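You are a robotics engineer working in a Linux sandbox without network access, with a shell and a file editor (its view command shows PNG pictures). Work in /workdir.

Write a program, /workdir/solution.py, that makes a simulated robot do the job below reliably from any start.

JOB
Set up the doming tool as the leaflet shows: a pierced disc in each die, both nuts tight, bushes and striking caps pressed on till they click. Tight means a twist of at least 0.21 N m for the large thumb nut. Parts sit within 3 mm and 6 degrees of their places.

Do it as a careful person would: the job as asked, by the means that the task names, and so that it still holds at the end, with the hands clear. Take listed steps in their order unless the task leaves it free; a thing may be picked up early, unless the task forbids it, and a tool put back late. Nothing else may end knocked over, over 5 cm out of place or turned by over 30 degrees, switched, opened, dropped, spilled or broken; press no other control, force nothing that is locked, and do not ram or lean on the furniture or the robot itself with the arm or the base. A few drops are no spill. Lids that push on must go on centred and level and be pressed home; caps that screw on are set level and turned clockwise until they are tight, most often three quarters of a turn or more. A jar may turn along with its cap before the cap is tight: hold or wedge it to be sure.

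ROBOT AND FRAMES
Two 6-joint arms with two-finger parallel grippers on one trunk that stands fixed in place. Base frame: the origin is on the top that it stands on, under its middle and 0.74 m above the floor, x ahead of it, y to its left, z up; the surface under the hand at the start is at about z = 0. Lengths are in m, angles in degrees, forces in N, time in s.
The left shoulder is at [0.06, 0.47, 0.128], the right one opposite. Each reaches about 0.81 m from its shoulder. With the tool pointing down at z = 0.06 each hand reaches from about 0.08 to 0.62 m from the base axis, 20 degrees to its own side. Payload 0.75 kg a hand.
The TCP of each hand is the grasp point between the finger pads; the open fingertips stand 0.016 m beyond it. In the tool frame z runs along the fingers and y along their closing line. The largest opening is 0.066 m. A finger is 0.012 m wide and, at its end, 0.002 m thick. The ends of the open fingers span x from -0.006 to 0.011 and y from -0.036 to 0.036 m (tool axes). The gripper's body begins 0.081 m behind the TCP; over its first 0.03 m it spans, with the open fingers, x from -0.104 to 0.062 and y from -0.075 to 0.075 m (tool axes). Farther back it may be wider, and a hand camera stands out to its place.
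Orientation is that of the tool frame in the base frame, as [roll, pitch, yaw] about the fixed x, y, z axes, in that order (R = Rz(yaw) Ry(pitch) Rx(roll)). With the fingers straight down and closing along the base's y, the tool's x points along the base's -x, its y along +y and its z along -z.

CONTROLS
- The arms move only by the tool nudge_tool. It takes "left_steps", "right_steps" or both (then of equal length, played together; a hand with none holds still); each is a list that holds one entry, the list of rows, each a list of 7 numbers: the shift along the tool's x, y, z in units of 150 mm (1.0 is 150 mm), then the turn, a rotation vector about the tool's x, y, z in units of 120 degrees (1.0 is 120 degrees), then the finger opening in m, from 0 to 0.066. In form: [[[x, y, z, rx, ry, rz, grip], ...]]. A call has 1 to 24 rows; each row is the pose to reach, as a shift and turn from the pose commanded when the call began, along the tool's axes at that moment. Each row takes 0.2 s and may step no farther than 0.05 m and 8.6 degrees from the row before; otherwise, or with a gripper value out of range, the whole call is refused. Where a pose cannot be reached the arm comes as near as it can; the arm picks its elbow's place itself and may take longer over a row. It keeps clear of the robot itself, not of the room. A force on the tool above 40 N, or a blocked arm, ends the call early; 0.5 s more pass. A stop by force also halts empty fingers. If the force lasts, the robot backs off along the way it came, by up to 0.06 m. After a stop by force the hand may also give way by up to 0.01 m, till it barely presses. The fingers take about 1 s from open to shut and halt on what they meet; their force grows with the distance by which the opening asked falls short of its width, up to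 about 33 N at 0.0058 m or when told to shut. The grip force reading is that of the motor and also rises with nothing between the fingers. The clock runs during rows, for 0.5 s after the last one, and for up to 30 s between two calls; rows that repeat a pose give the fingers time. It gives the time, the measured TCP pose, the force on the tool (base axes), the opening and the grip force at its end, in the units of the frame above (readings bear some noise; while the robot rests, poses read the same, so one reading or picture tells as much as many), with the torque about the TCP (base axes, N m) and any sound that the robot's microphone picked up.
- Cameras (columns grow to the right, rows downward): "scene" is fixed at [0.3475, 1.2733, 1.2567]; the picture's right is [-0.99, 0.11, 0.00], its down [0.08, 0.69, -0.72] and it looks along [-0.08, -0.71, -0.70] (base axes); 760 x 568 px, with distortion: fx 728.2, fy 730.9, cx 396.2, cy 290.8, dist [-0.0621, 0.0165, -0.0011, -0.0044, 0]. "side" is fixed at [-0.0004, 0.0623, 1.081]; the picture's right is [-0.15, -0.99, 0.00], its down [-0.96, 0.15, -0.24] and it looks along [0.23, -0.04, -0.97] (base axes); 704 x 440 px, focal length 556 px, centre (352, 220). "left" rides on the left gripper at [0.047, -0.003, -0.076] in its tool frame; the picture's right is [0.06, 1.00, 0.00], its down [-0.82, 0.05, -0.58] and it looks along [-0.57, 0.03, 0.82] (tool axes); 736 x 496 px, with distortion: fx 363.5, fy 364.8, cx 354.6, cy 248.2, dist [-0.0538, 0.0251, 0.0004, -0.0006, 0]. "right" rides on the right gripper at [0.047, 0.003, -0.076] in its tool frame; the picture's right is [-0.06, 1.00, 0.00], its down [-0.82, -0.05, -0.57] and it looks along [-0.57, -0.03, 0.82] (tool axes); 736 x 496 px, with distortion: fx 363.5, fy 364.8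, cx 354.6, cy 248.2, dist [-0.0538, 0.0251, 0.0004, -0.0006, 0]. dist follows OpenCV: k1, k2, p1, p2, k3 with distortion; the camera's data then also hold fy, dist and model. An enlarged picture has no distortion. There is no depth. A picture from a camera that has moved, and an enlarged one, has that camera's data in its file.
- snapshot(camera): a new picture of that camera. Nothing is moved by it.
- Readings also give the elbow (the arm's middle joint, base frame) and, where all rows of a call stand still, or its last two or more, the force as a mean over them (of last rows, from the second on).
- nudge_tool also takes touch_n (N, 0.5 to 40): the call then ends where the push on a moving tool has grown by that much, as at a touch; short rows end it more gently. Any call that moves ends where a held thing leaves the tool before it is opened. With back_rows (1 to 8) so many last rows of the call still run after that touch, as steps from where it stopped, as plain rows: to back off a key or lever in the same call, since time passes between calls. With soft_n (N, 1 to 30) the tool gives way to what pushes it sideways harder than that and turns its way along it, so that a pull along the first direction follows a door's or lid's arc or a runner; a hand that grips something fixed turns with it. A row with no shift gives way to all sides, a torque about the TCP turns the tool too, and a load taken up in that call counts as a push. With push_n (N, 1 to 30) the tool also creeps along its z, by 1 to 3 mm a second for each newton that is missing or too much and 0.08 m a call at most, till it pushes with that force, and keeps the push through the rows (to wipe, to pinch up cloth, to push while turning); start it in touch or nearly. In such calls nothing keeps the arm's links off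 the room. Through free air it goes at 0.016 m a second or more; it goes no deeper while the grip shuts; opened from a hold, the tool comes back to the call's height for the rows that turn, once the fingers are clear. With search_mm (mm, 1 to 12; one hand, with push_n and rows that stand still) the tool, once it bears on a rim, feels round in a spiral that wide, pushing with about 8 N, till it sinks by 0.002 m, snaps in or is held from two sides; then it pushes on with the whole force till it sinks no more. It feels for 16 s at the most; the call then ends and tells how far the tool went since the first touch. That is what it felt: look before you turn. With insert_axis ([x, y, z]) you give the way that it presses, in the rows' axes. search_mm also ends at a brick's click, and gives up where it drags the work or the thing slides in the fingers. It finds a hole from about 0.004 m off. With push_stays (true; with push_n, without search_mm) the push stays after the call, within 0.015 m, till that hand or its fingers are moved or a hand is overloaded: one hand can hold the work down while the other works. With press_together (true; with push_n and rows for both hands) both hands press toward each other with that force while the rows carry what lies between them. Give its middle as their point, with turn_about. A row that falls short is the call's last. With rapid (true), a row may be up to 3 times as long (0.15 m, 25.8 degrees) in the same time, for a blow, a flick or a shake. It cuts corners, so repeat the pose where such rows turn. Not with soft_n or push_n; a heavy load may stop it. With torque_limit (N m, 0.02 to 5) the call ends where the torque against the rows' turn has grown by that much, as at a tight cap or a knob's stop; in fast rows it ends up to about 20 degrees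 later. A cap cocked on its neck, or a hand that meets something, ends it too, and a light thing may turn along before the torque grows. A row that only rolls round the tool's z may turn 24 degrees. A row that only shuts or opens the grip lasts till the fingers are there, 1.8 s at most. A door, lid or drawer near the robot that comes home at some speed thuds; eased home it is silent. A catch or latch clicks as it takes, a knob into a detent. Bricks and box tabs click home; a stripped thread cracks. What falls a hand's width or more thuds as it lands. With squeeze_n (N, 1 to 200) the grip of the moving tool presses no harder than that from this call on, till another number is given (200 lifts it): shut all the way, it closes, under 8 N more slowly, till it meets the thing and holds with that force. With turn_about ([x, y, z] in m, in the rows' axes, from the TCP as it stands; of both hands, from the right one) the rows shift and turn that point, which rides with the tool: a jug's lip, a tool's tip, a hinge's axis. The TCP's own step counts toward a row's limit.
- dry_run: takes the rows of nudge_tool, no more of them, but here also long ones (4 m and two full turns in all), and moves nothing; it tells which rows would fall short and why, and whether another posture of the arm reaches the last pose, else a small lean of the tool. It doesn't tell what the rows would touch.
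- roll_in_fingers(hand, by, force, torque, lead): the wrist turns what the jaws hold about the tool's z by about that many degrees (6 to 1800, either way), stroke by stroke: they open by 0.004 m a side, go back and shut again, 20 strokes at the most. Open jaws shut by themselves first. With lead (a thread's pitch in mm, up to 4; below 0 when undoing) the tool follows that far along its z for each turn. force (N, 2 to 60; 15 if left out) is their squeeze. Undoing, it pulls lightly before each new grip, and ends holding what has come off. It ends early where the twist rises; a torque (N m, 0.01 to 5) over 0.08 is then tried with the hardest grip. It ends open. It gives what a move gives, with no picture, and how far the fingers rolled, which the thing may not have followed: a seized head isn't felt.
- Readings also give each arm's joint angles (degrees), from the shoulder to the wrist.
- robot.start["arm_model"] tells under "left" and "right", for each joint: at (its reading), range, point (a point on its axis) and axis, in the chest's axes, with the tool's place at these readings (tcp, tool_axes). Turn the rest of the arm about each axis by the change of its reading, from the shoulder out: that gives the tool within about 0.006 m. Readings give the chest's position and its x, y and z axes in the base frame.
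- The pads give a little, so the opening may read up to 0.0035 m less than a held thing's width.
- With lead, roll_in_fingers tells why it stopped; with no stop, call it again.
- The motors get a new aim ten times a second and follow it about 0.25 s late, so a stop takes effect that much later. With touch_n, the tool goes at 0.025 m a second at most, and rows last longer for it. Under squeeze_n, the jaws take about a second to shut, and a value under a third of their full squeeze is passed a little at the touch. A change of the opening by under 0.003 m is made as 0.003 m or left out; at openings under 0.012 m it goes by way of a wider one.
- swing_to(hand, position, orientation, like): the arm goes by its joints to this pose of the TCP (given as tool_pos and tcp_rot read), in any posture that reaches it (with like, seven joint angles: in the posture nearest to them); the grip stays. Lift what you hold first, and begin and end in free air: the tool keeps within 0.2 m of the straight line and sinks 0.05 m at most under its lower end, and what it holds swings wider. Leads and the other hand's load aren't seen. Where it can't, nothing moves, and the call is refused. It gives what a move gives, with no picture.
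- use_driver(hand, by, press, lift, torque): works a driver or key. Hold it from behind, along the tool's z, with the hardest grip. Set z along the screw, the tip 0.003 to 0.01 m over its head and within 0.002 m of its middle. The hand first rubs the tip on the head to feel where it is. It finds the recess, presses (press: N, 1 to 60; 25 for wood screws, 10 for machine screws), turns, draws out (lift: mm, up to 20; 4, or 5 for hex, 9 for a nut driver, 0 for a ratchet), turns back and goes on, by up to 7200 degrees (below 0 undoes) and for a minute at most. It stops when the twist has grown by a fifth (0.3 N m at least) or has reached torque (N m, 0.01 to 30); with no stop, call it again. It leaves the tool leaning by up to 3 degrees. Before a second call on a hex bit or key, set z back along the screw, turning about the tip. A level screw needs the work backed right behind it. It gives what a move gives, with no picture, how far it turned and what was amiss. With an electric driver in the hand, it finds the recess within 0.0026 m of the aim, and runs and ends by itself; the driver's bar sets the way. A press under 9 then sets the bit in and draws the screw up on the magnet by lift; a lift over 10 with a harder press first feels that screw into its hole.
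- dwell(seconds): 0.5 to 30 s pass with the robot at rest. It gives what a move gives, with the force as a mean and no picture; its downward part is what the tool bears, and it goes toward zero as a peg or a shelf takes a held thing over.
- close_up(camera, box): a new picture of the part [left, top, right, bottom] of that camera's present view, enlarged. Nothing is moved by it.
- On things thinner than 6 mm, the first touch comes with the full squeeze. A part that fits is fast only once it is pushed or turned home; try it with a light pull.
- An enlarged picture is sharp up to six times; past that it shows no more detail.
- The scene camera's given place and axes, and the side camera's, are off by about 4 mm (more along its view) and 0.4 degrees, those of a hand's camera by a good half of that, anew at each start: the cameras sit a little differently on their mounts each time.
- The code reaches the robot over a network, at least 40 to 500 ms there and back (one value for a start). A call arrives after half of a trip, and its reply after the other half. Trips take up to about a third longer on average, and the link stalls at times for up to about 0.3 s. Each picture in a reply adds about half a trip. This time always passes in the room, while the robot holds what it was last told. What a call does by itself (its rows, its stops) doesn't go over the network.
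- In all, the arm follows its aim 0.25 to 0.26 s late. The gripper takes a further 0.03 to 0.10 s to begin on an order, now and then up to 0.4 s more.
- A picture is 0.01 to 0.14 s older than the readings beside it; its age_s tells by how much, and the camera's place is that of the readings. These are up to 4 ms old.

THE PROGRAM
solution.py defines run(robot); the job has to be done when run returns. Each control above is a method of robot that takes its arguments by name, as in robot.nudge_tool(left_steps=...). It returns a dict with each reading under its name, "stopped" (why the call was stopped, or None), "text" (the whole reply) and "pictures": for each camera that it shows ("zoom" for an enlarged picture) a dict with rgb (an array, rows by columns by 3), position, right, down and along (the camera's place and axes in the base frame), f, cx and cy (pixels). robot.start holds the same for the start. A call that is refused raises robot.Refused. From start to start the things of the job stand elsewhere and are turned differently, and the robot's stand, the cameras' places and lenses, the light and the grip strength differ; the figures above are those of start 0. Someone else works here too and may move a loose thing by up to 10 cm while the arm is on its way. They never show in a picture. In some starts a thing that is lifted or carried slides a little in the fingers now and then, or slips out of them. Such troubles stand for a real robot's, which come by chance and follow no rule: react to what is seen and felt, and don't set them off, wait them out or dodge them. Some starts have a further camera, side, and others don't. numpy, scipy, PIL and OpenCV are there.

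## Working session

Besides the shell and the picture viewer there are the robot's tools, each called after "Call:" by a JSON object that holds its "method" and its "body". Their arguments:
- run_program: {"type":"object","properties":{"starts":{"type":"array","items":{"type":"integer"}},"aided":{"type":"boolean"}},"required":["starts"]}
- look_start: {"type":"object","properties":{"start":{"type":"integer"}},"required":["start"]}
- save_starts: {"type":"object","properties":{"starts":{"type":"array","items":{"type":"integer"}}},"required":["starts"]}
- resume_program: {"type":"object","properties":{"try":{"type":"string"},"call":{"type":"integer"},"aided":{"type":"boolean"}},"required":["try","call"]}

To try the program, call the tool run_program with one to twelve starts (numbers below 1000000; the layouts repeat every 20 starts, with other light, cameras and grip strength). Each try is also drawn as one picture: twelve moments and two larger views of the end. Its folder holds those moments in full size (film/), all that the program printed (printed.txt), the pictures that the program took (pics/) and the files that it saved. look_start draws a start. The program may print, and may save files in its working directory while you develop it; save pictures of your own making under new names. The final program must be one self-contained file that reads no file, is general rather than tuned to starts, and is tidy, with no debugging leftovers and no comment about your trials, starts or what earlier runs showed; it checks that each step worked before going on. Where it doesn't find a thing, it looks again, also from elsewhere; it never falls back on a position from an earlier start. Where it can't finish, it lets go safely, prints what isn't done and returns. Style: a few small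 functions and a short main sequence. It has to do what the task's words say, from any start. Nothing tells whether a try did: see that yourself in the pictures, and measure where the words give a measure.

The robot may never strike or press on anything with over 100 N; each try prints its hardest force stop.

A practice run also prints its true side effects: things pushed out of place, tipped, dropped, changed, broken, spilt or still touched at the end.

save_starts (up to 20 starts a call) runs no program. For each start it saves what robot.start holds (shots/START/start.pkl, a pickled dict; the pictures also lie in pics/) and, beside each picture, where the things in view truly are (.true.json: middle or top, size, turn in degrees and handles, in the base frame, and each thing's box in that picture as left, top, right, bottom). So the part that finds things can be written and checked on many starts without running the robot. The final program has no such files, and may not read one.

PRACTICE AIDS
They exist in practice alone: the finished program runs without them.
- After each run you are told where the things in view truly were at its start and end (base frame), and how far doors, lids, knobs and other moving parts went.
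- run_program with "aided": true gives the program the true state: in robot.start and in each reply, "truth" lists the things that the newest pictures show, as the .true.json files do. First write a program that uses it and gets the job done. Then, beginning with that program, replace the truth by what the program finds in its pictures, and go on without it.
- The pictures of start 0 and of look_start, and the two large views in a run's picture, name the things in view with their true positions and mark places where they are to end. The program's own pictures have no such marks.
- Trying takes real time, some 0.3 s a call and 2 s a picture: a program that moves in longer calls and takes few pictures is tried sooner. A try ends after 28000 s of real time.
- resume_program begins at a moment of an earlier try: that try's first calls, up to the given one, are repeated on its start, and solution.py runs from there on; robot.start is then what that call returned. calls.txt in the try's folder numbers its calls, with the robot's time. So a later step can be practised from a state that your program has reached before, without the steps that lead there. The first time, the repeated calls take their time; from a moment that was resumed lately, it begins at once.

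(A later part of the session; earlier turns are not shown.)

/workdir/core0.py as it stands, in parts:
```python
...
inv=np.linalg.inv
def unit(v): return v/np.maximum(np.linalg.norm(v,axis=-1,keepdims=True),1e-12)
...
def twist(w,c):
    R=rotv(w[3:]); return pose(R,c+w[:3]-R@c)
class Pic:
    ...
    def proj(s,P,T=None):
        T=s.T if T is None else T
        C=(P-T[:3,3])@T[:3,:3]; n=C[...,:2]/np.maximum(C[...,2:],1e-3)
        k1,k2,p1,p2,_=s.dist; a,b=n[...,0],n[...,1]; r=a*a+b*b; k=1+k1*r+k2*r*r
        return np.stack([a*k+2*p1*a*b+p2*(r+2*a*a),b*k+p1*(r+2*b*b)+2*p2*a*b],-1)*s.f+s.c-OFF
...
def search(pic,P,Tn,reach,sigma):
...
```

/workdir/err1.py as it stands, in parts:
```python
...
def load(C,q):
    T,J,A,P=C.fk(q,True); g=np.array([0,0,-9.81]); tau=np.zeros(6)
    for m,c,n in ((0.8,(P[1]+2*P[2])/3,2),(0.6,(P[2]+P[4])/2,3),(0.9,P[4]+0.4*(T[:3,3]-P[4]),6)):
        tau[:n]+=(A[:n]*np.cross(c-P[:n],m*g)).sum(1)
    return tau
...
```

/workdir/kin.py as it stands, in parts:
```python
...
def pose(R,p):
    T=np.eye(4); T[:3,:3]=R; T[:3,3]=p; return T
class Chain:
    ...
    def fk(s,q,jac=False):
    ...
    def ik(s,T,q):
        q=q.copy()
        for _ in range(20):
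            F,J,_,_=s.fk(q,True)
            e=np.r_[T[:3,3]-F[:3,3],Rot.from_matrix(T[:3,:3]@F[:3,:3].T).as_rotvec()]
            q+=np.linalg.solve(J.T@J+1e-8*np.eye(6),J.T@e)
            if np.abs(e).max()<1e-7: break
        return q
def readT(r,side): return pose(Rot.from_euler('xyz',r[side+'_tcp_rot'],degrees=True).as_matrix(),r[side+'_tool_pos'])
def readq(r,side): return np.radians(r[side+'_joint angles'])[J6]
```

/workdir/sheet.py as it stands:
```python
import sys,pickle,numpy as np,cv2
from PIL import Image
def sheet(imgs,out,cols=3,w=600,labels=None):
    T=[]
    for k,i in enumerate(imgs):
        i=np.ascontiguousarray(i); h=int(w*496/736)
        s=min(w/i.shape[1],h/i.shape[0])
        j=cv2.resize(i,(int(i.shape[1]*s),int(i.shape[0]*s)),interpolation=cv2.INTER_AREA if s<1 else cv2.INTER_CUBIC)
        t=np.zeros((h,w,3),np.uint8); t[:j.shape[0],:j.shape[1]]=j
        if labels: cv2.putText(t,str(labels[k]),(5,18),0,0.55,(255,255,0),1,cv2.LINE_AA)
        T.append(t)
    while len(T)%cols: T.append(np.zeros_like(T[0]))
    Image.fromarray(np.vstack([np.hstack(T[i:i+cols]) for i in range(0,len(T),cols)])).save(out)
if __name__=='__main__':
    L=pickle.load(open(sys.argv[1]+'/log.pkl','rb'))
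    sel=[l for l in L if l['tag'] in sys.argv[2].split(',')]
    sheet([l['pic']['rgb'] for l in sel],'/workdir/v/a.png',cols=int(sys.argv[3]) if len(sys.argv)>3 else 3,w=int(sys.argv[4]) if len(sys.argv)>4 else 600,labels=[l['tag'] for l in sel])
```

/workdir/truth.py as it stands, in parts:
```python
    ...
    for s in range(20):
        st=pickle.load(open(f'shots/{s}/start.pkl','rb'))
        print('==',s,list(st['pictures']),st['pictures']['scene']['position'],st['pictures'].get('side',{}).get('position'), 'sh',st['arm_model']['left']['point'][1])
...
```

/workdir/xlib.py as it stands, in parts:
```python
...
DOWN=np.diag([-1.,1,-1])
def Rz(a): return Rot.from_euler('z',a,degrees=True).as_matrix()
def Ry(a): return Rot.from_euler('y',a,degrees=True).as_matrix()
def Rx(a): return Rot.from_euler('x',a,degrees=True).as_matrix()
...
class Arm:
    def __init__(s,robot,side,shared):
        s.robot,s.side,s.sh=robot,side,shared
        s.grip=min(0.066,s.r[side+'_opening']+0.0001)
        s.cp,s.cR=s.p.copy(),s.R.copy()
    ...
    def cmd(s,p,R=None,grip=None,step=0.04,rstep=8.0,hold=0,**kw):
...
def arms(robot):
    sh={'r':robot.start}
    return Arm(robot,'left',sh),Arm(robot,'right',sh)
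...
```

```bash
cd /workdir; cat > solution.py <<'E'
import sys; sys.path.insert(0,'/workdir')
from xlib import *
from kin import *
def run(robot):
    L,R=arms(robot)
    rng=np.random.default_rng(1)
    M=[]
    def note(A,tag): M.append(dict(tag=tag,side=A.side,cp=A.cp.copy(),cR=A.cR.copy(),read={k:v for k,v in A.r.items() if k not in('pictures','text','truth')}))
    def swing(A,p,Rm):
        r=robot.swing_to(hand=A.side,position=list(map(float,p)),orientation=list(map(float,Rot.from_matrix(Rm).as_euler('xyz',degrees=True))))
        A.sh['r']=r; A.cp,A.cR=np.array(p,float),Rm; note(A,'swing'); return r
    swing(R,[0.25,-0.45,0.25],DOWN)
    A=L
    for P,yaw in (([0.32,0.03,0.16],-30),([0.3,0.3,0.13],0),([0.3,-0.08,0.16],-90),([0.42,0.2,0.14],40)):
        swing(A,P,Rz(yaw)@DOWN)
        for i in range(3): A.sh['r']=robot.dwell(seconds=0.5); note(A,'dwell')
        for i in range(16):
            big=i%4==0
            A.cmd(np.array(P)+rng.uniform(-1,1,3)*0.025 if big else A.cp+rng.uniform(-1,1,3)*0.006,Rz(yaw+rng.uniform(-3,3))@Rx(rng.uniform(-2,2))@Ry(rng.uniform(-2,2))@DOWN,step=[0.04,0.005][i//4%2]); note(A,'move')
            for k in range(3 if i<8 else 1): A.cmd(A.cp); note(A,'hold')
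    pickle.dump((M,robot.start['arm_model']),open('m.pkl','wb'))
E
cat > fr1.py <<'E'
import pickle,numpy as np,sys
from kin import *
np.set_printoptions(precision=2,suppress=True,linewidth=200)
M,am=pickle.load(open(sys.argv[1]+'/m.pkl','rb'))
C=Chain(am['left']);prev=None;s='left'
for m in M[int(sys.argv[2]):int(sys.argv[3])]:
    r=m['read'];q=readq(r,s);T=readT(r,s);qi=C.ik(T,q);qc=C.ik(pose(m['cR'],m['cp']),q)
    print(m['tag'][:2],(T[:3,3]-m['cp'])*1000,'lag',np.degrees(qc-qi),*(('dq',np.degrees(qi-prev).round(1)) if prev is not None and m['tag']=='move' else ()),r[s+'_ft_force']); prev=qi
E
```

```text
(no output)
```

Call:
{"method": "run_program", "body": {"starts": [0]}}

```text
start 0: the program crashed; ended at 99 s after 106 calls; force stops 0; side effects: none; picture: runs/006_start0/film.png
truly, at the start (base frame, m): die bolster middle [0.328, -0.013, 0.046], turned -89.0 degrees; guide plate middle [0.333, -0.365, 0.026], turned -5.0 degrees; cup die middle [0.43, 0.332, 0.024], turned -90.0 degrees; pierced disc middle [0.35, 0.355, 0.024], turned -90.0 degrees; post sleeve middle [0.355, 0.178, 0.03], turned 39.0 degrees; thick washer middle [0.285, 0.365, 0.021], turned -90.0 degrees; doming punch middle [0.409, -0.11, 0.018], turned 175.0 degrees; cup die middle [0.43, 0.228, 0.024], turned -90.0 degrees; pierced disc middle [0.35, 0.28, 0.024], turned -90.0 degrees; post sleeve middle [0.257, 0.184, 0.03], turned 41.0 degrees; thick washer middle [0.285, 0.25, 0.021], turned -90.0 degrees; doming punch middle [0.429, -0.288, 0.044], turned -95.0 degrees; large thumb nut middle [0.243, 0.325, 0.017], turned -90.0 degrees; guide bush middle [0.334, -0.2, 0.02], turned -140.0 degrees; striking cap middle [0.235, -0.18, 0.019], turned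 144.0 degrees; large thumb nut middle [0.404, 0.151, 0.008], turned 11.0 degrees
truly, at the end (base frame, m): die bolster middle [0.328, -0.013, 0.046], turned -89.0 degrees; guide plate middle [0.333, -0.365, 0.026], turned -5.0 degrees; cup die middle [0.43, 0.332, 0.024], turned -90.0 degrees; pierced disc middle [0.35, 0.355, 0.024], turned -90.0 degrees; post sleeve middle [0.355, 0.178, 0.03], turned 39.0 degrees; thick washer middle [0.285, 0.365, 0.021], turned -90.0 degrees; doming punch middle [0.409, -0.11, 0.018], turned 175.0 degrees; cup die middle [0.43, 0.228, 0.024], turned -90.0 degrees; pierced disc middle [0.35, 0.28, 0.024], turned -90.0 degrees; post sleeve middle [0.257, 0.184, 0.03], turned 41.0 degrees; thick washer middle [0.285, 0.25, 0.021], turned -90.0 degrees; doming punch middle [0.429, -0.288, 0.044], turned -95.0 degrees; large thumb nut middle [0.243, 0.325, 0.017], turned -90.0 degrees; guide bush middle [0.334, -0.2, 0.02], turned -140.0 degrees; striking cap middle [0.235, -0.18, 0.019], turned 144.0 degrees; large thumb nut middle [0.404, 0.151, 0.008], turned 11.0 degrees
Traceback (most recent call last):
  File "solution.py", line 15, in run
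    swing(A,P,Rz(yaw)@DOWN)
    ~~~~~^^^^^^^^^^^^^^^^^^
  File "solution.py", line 10, in swing
    r=robot.swing_to(hand=A.side,position=list(map(float,p)),orientation=list(map(float,Rot.from_matrix(Rm).as_euler('xyz',degrees=True))))
Refused: it found no way there; nothing moved
```

```bash
cd /workdir; python3 fr1.py runs/006_start0 1 38
```

```text
Traceback (most recent call last):
  File "/workdir/fr1.py", line 4, in <module>
    M,am=pickle.load(open(sys.argv[1]+'/m.pkl','rb'))
                     ~~~~^^^^^^^^^^^^^^^^^^^^^^^^^^^
FileNotFoundError: [Errno 2] No such file or directory: 'runs/006_start0/m.pkl'
```

```bash
cd /workdir; sed -i 's/(\[0.3,-0.08,0.16\],-90)/([0.15,0.0,0.16],-90)/; s/\[0.32,0.03,0.16\]/[0.32,0.06,0.16]/' solution.py
```

```text
(no output)
```

Call:
{"method": "run_program", "body": {"starts": [0]}}

```text
start 0: the program ran to its end; ended at 194 s after 209 calls; force stops 0; side effects: none; picture: runs/007_start0/film.png
truly, at the start (base frame, m): die bolster middle [0.328, -0.013, 0.046], turned -89.0 degrees; guide plate middle [0.333, -0.365, 0.026], turned -5.0 degrees; cup die middle [0.43, 0.332, 0.024], turned -90.0 degrees; pierced disc middle [0.35, 0.355, 0.024], turned -90.0 degrees; post sleeve middle [0.355, 0.178, 0.03], turned 39.0 degrees; thick washer middle [0.285, 0.365, 0.021], turned -90.0 degrees; doming punch middle [0.409, -0.11, 0.018], turned 175.0 degrees; cup die middle [0.43, 0.228, 0.024], turned -90.0 degrees; pierced disc middle [0.35, 0.28, 0.024], turned -90.0 degrees; post sleeve middle [0.257, 0.184, 0.03], turned 41.0 degrees; thick washer middle [0.285, 0.25, 0.021], turned -90.0 degrees; doming punch middle [0.429, -0.288, 0.044], turned -95.0 degrees; large thumb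 nut middle [0.243, 0.325, 0.017], turned -90.0 degrees; guide bush middle [0.334, -0.2, 0.02], turned -140.0 degrees; striking cap middle [0.235, -0.18, 0.019], turned 144.0 degrees; large thumb nut middle [0.404, 0.151, 0.008], turned 11.0 degrees
truly, at the end (base frame, m): die bolster middle [0.328, -0.013, 0.046], turned -89.0 degrees; guide plate middle [0.333, -0.365, 0.026], turned -5.0 degrees; cup die middle [0.43, 0.332, 0.024], turned -90.0 degrees; pierced disc middle [0.35, 0.355, 0.024], turned -90.0 degrees; post sleeve middle [0.355, 0.178, 0.03], turned 39.0 degrees; thick washer middle [0.285, 0.365, 0.021], turned -90.0 degrees; doming punch middle [0.409, -0.11, 0.018], turned 175.0 degrees; cup die middle [0.43, 0.228, 0.024], turned -90.0 degrees; pierced disc middle [0.35, 0.28, 0.024], turned -90.0 degrees; post sleeve middle [0.257, 0.184, 0.03], turned 41.0 degrees; thick washer middle [0.285, 0.25, 0.021], turned -90.0 degrees; doming punch middle [0.429, -0.288, 0.044], turned -95.0 degrees; large thumb nut middle [0.243, 0.325, 0.017], turned -90.0 degrees; guide bush middle [0.334, -0.2, 0.02], turned -140.0 degrees; striking cap middle [0.235, -0.18, 0.019], turned 144.0 degrees; large thumb nut middle [0.404, 0.151, 0.008], turned 11.0 degrees
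```

```bash
cd /workdir; python3 fr1.py runs/007_start0 1 38
```

```text
sw [-1.8  4.5 -8.6] lag [ 0.12 -0.26 -1.24 -0.04 -0.06 -0.56] [-7.4, 10.5, -2.9]
dw [-1.5  3.7 -9.2] lag [ 0.12 -0.35 -1.21 -0.08  0.13 -0.47] [-6.3, 9.5, -2.3]
dw [-1.4  3.5 -9.2] lag [ 0.12 -0.4  -1.13 -0.08  0.1  -0.47] [-5.7, 10.2, -2.2]
dw [-1.4  3.4 -9.1] lag [ 0.09 -0.35 -1.19 -0.04  0.2  -0.5 ] [-5.5, 9.1, -1.9]
mo [ -1.19  -1.32 -14.51] lag [-0.37 -2.09  0.49  0.39 -0.55  0.27] dq [-1.3 -2.4  8.3  0.1 -5.8  0.1] [6.7, -10.9, 0.0]
ho [ -1.29  -0.92 -15.01] lag [-0.32 -1.99  0.24  0.3  -0.35  0.34] [7.8, -11.9, -0.4]
ho [ -1.29  -0.82 -14.91] lag [-0.31 -1.97  0.22  0.3  -0.35  0.35] [7.8, -10.9, 0.5]
ho [ -1.49  -0.62 -15.01] lag [-0.32 -1.92  0.12  0.3  -0.3   0.34] [7.2, -10.4, 0.4]
mo [-2.62  2.47 -8.3 ] lag [-0.05 -0.39 -1.   -0.12  0.17 -0.56] dq [-0.  -0.1 -1.3 -1.   1.7 -4.2] [-7.5, 9.4, -2.5]
ho [-2.52  2.27 -8.  ] lag [-0.05 -0.42 -0.88 -0.11  0.1  -0.47] [-6.0, 10.1, -2.2]
ho [-2.42  2.17 -8.  ] lag [-0.05 -0.45 -0.84 -0.11  0.08 -0.46] [-7.0, 9.3, -2.4]
ho [-2.42  2.17 -7.9 ] lag [-0.05 -0.45 -0.82 -0.11  0.06 -0.46] [-6.9, 8.1, -2.7]
mo [ -2.58  -0.99 -15.24] lag [-0.46 -1.89  0.02  0.31 -0.25  0.12] dq [-0.5 -0.4  2.5  1.6 -2.7  0.8] [7.9, -11.4, 0.7]
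ho [ -2.88  -0.69 -15.44] lag [-0.39 -1.75 -0.24  0.12 -0.04 -0.07] [7.2, -12.1, 1.0]
ho [ -2.88  -0.59 -15.44] lag [-0.38 -1.73 -0.27  0.12 -0.03 -0.07] [7.4, -10.5, 0.9]
ho [ -2.88  -0.49 -15.34] lag [-0.38 -1.71 -0.28  0.12 -0.04 -0.06] [7.2, -10.6, -0.4]
mo [-0.52  4.26 -8.55] lag [ 0.25 -0.23 -1.32 -0.01  0.47 -0.35] dq [ 0.1  0.5 -2.6 -0.2  3.9  0. ] [-6.3, 9.9, -2.9]
ho [-0.52  3.96 -8.15] lag [ 0.22 -0.43 -0.92  0.    0.05 -0.28] [-5.0, 9.8, -3.5]
ho [-0.52  3.86 -8.15] lag [ 0.21 -0.45 -0.9   0.    0.04 -0.28] [-6.8, 8.7, -2.5]
ho [-0.62  3.56 -7.95] lag [ 0.18 -0.48 -0.8   0.   -0.01 -0.31] [-5.5, 9.4, -2.8]
mo [-4.48  0.66 -9.26] lag [-0.45 -0.37 -1.18  0.17  0.28 -0.3 ] dq [ -1.5   4.3 -10.2   0.9   5.5  -2.1] [-9.1, 10.1, -3.1]
ho [-3.98  0.66 -9.46] lag [-0.36 -0.41 -1.16  0.08  0.33 -0.22] [-8.5, 10.2, -2.9]
ho [-3.88  0.56 -9.36] lag [-0.36 -0.44 -1.08  0.08  0.29 -0.21] [-8.4, 10.4, -3.7]
ho [-3.78  0.56 -9.36] lag [-0.35 -0.46 -1.06  0.08  0.28 -0.2 ] [-9.1, 10.0, -3.2]
mo [ 0.32  4.27 -9.04] lag [ 0.44 -0.43 -1.05 -0.3   0.04  0.43] dq [ 0.2  1.3 -2.6 -1.3  1.9  3.4] [-7.9, 11.8, -4.0]
ho [ 0.02  3.67 -9.14] lag [ 0.37 -0.51 -0.94 -0.31  0.01  0.36] [-6.7, 11.4, -3.5]
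ho [-0.08  3.57 -9.14] lag [ 0.36 -0.51 -0.93 -0.31  0.01  0.35] [-7.4, 12.0, -4.7]
ho [-0.08  3.47 -9.04] lag [ 0.35 -0.53 -0.88 -0.31 -0.03  0.34] [-7.3, 11.2, -2.6]
mo [  1.85   1.43 -14.56] lag [ 0.35 -1.53 -0.3  -0.18  0.06 -0.24] dq [ 0.6 -0.   1.2 -0.4 -1.  -3.1] [8.0, -10.4, 1.7]
ho [  1.75   1.43 -14.66] lag [ 0.33 -1.51 -0.34 -0.17  0.09 -0.15] [7.5, -10.3, 2.3]
ho [  1.65   1.53 -14.66] lag [ 0.33 -1.48 -0.39 -0.17  0.11 -0.16] [7.7, -9.6, 1.9]
ho [  1.55   1.53 -14.66] lag [ 0.32 -1.47 -0.42 -0.17  0.12 -0.17] [7.5, -10.2, 2.0]
mo [  0.63   3.31 -14.73] lag [ 0.25 -1.25 -0.79  0.07 -0.08  0.34] dq [ 0.   0.  -0.8  0.1  0.6  2.1] [-1.9, 3.1, -2.6]
ho [  0.53   3.01 -14.63] lag [ 0.24 -1.18 -0.88  0.02  0.08  0.33] [-0.8, 1.4, -1.2]
ho [  0.53   2.91 -14.53] lag [ 0.24 -1.2  -0.83  0.02  0.04  0.32] [-1.0, 1.6, -1.7]
ho [  0.53   2.81 -14.33] lag [ 0.23 -1.22 -0.76  0.02 -0.01  0.31] [-0.5, 1.4, -2.8]
mo [  2.2    0.12 -14.66] lag [ 0.22 -2.02  0.31  0.05 -0.38  0.64] dq [ 2.3 -6.4 10.1  1.2 -4.1  3.6] [6.6, -10.7, 1.3]
```

```bash
cd /workdir; cat > fr2.py <<'E'
import pickle,numpy as np,sys
from kin import *
np.set_printoptions(precision=2,suppress=True,linewidth=200)
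M,am=pickle.load(open('runs/007_start0/m.pkl','rb'))
C=Chain(am['left']);s='left';S=[]
for m in M[1:]:
    r=m['read'];q=readq(r,s);T=readT(r,s);qi=C.ik(T,q);qc=C.ik(pose(m['cR'],m['cp']),q); S.append((m['tag'],qi,qc))
def feats(q):
    T,J,A,P=C.fk(q,True); g=np.array([0,0,-1.]); 
    m=lambda c,j:A[j]@np.cross(c-P[j],g)
    return np.array([m(P[2],1),m(P[4],2),m(T[:3,3],4),m(T[:3,3],3)])
rows=[]
for i in range(1,len(S)-1):
    if S[i][0]=='move': rows.append((S[i+1][1]-S[i-1][1],S[i+1][2]-S[i+1][1],feats(S[i+1][1]),S[i][2]-S[i][1],S[i+1][1]))
dq=np.degrees([r[0] for r in rows]);lag=np.degrees([r[1] for r in rows]);F=np.array([r[2] for r in rows]);lag0=np.degrees([r[3] for r in rows])
R=np.zeros_like(lag)
for j in range(6):
    k=abs(dq[:,j])>0.3
    X=np.c_[np.sign(dq[:,j]),np.ones(len(F))]
    if j==1: X=np.c_[X,F[:,:2]]
    if j==2: X=np.c_[X,F[:,1]]
    for name,Y in(('after hold',lag),('at once',lag0)):
        c=np.linalg.lstsq(X[k],Y[k,j],rcond=None)[0]; print(j,name,k.sum(),c,'rms',np.std(Y[k,j]-X[k]@c).round(2),end=' | ')
        if Y is lag: R[k,j]=Y[k,j]-X[k]@c
    print()
print(np.corrcoef(R.T))
E=np.array([C.fk(r[4],True)[1]@np.radians(x) for r,x in zip(rows,R)]); print('cart rms',E[:,:3].std(0)*1000,np.degrees(E[:,3:].std(0)))
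for j in (1,2,4):
    o=np.argsort(dq[:,j]); print(j,' '.join('%.1f:%.2f'%(dq[i,j],R[i,j]) for i in o if R[i,j]))
print(F.min(0),F.max(0))
E
python3 fr2.py
```

```text
0 after hold 36 [0.3  0.02] rms 0.09 | 0 at once 36 [0.33 0.02] rms 0.1 | 
1 after hold 40 [ 0.66 -2.72 -4.42  8.04] rms 0.19 | 1 at once 40 [ 0.74 -4.12 -5.14 13.13] rms 0.19 | 
2 after hold 55 [ 0.43 -0.84  0.74] rms 0.2 | 2 at once 55 [ 0.57 -0.47 -0.42] rms 0.22 | 
3 after hold 48 [ 0.13 -0.03] rms 0.11 | 3 at once 48 [ 0.19 -0.01] rms 0.12 | 
4 after hold 60 [0.11 0.04] rms 0.17 | 4 at once 60 [0.21 0.02] rms 0.2 | 
5 after hold 59 [0.3  0.04] rms 0.19 | 5 at once 59 [0.33 0.04] rms 0.18 | 
[[ 1.   -0.09 -0.03 -0.28  0.08  0.37]
 [-0.09  1.   -0.47  0.09  0.38 -0.16]
 [-0.03 -0.47  1.   -0.09 -0.81  0.04]
 [-0.28  0.09 -0.09  1.    0.19 -0.35]
 [ 0.08  0.38 -0.81  0.19  1.   -0.02]
 [ 0.37 -0.16  0.04 -0.35 -0.02  1.  ]]
cart rms [0.52 0.48 0.93] [0.13 0.14 0.17]
1 -6.7:-0.06 -6.3:0.34 -3.4:0.29 -2.5:-0.21 -2.3:-0.11 -1.3:-0.21 -1.1:-0.01 -0.9:-0.14 -0.9:-0.22 -0.8:-0.14 -0.8:0.17 -0.7:0.10 -0.6:0.44 -0.6:0.09 -0.6:0.03 -0.5:-0.25 -0.5:0.07 -0.4:0.03 -0.3:-0.07 -0.3:-0.15 0.3:-0.02 0.6:0.20 0.6:-0.09 0.6:-0.03 0.7:0.02 0.7:-0.04 0.8:-0.36 1.3:0.01 1.4:0.03 1.6:-0.18 1.7:0.20 1.7:0.29 1.8:-0.17 2.1:0.24 2.3:-0.50 3.2:-0.06 3.8:-0.06 4.3:0.10 6.2:0.20 8.9:0.21
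2 -16.9:-0.21 -12.7:-0.11 -10.3:-0.10 -8.1:0.33 -7.2:0.00 -5.2:0.13 -5.2:-0.19 -3.5:-0.44 -3.0:0.13 -2.8:0.19 -2.7:0.11 -2.2:0.24 -2.2:0.05 -2.2:-0.06 -2.0:-0.18 -2.0:-0.07 -1.6:0.10 -1.4:0.17 -1.3:0.04 -1.3:-0.12 -0.9:0.05 -0.9:-0.18 -0.8:-0.01 -0.7:0.17 -0.7:0.08 -0.6:-0.33 -0.5:0.33 -0.3:-0.13 0.3:-0.36 0.3:-0.14 0.7:-0.49 0.7:0.03 0.8:-0.12 1.0:0.15 1.0:0.17 1.1:-0.29 1.2:0.33 1.2:0.41 1.2:-0.15 1.5:0.18 1.5:-0.06 1.9:-0.01 2.3:-0.15 2.7:0.10 2.8:-0.05 2.8:0.11 2.9:-0.24 3.0:-0.11 4.4:0.19 4.5:-0.02 4.8:-0.00 4.9:-0.03 7.6:0.10 8.6:0.43 10.6:0.02
4 -6.0:-0.28 -5.8:0.06 -5.4:-0.05 -5.4:-0.18 -4.3:0.12 -4.3:0.12 -4.3:-0.14 -4.2:-0.12 -3.4:0.05 -3.4:-0.26 -3.0:-0.21 -2.9:0.03 -2.9:0.03 -2.5:-0.06 -1.7:-0.27 -1.6:0.01 -1.4:-0.12 -1.3:0.11 -1.2:-0.22 -1.2:0.25 -1.0:0.16 -1.0:-0.11 -0.7:0.25 -0.7:0.23 -0.7:-0.14 -0.6:0.00 -0.4:0.45 -0.4:0.14 -0.4:0.14 0.4:-0.08 0.4:-0.01 0.5:-0.05 0.6:0.09 0.6:-0.02 0.7:-0.14 0.8:0.27 1.0:-0.10 1.0:-0.06 1.3:-0.18 1.4:-0.08 1.5:0.00 1.7:-0.06 1.8:0.28 1.9:-0.14 2.3:-0.15 2.3:-0.02 2.7:0.22 3.1:-0.35 3.4:0.09 3.4:-0.13 3.5:-0.02 3.8:0.06 3.9:0.41 4.3:-0.10 4.3:0.04 4.6:-0.22 5.3:0.11 5.4:0.17 6.0:-0.11 11.5:0.26
[-0.01  0.27 -0.01 -0.01] [0.21 0.3  0.   0.01]
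```

```bash
cd /workdir; cat > fing0.py <<'E'
import pickle
from core0 import *
from scipy.optimize import least_squares
from sheet import sheet
np.set_printoptions(precision=2,suppress=True,linewidth=200)
V=[]
for s in range(20):
    st=pickle.load(open(f'shots/{s}/start.pkl','rb'))
    for side in('left','right'):
        p=Pic(st['pictures'][side]); M=inv(readT(st,side))@p.T; M[:3,3]=[.04715,-.0031*(1 if side=='left' else -1),-.0753]; V.append([p,M,st[side+'_opening'],len(V),side])
L=pickle.load(open('runs/005_start10/log.pkl','rb'))
for l in L:
    if l['tag'] in('fing','fingz') and l['read']['left_opening']>0.01: V.append([Pic(l['pic']),V[20][1],l['read']['left_opening'],20,'left'])
for side in('left','right'):
    R=Rot.from_matrix([v[1][:3,:3] for v in V[:40] if v[4]==side]).mean().as_matrix()
    for v in V:
        if v[4]==side: v[1][:3,:3]=R
W=np.array([[15,9,-8],[11,0.3,14],[1.3,0,14],[-8,1.8,-6]],float)
def pts(W,o):
    P=[];T=[]
    for sg in(-1,1):
        w=W/1000; w=np.c_[w[:,0],sg*(w[:,1]+o/2),w[:,2]]
        for a,b in zip(w,w[1:]):
            t=np.linspace(.12,.88,12)[:,None]; P.append(a+(b-a)*t); T.append(np.tile(unit(b-a),(12,1)))
    return np.vstack(P),np.vstack(T)
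X=np.zeros((40,6)); sig=np.repeat([.002,.004],3)
for reach in (14,10,6,4,3,2,1.5):
    C=[]
    for p,M,o,k,_ in V:
        p.T=M@twist(X[k]*sig,np.zeros(3)); z=p.f[0]/363
        P,T=pts(W,o); E,n,w,off=search(p,P,T,reach*1.5*z,reach*z); C.append((E,n,np.sqrt(w)))
    def res(x):
        Wx=x[:12].reshape(4,3); Xx=x[12:].reshape(40,6); r=[Xx.ravel()*.5,(Wx-W).ravel()*.05]
        for (p,M,o,k,_),(E,n,w) in zip(V,C): r.append(w*((p.proj(pts(Wx,o)[0],M@twist(Xx[k]*sig,np.zeros(3)))-E)*n).sum(1))
        return np.concatenate(r)
    f=least_squares(res,np.r_[W.ravel(),X.ravel()],loss='cauchy',f_scale=reach/3,max_nfev=4); W=f.x[:12].reshape(4,3); X=f.x[12:].reshape(40,6)
    print(reach,W.ravel(),np.median(abs(f.fun)))
print((X*sig)[:,:3].std(0)*1000,np.degrees((X*sig)[:,3:].std(0)),(X*sig)[:2,:3]*1000,(X*sig)[0::2,:3].mean(0)*1000,(X*sig)[1::2,:3].mean(0)*1000)
O=[]
for i in (0,1,7,41,45,47):
    p,M,o,k,_=V[i]; p.T=M@twist(X[k]*sig,np.zeros(3)); im=(255*(p.rgb/255.)**.6).astype(np.uint8)
    for u,v in p.proj(pts(W,o)[0]): cv2.circle(im,(int(u*16),int(v*16)),14,(0,255,0),-1,cv2.LINE_AA,4)
    O.append(im)
sheet(O,'v/a.png',3,500)
E
time python3 fing0.py
```

```text
14 [14.08  8.85 -8.23  9.71 -0.96 14.1   0.56 -1.56 14.68 -8.42  2.42 -5.75] 2.2501895223761474
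10 [14.81  9.35 -7.84 10.33 -0.74 14.24  0.16 -0.76 14.23 -9.31  2.65 -5.31] 0.8163403819017516
6 [14.68  9.34 -7.87 10.25 -0.72 14.27  0.14 -0.73 14.23 -9.36  2.49 -5.31] 0.4026209384984479
4 [14.55  9.35 -7.89 10.19 -0.72 14.29  0.19 -0.8  14.17 -9.27  2.4  -5.37] 0.2854388863299452
3 [14.55  9.35 -7.89 10.19 -0.72 14.29  0.19 -0.8  14.17 -9.27  2.4  -5.37] 0.2835055041877259
2 [14.55  9.35 -7.89 10.19 -0.72 14.29  0.19 -0.8  14.17 -9.27  2.4  -5.37] 0.27537154171346423
1.5 [14.55  9.35 -7.89 10.19 -0.72 14.29  0.19 -0.8  14.17 -9.27  2.4  -5.37] 0.24846919669057427
[1.29 1.23 1.94] [0.02 0.03 0.05] [[ 2.43 -1.8   1.89]
 [-1.81  0.36 -0.16]] [ 0.68 -0.04 -0.16] [-0.15 -0.38 -0.43]
real	0m59.030s
user	0m57.254s
sys	0m0.765s
```

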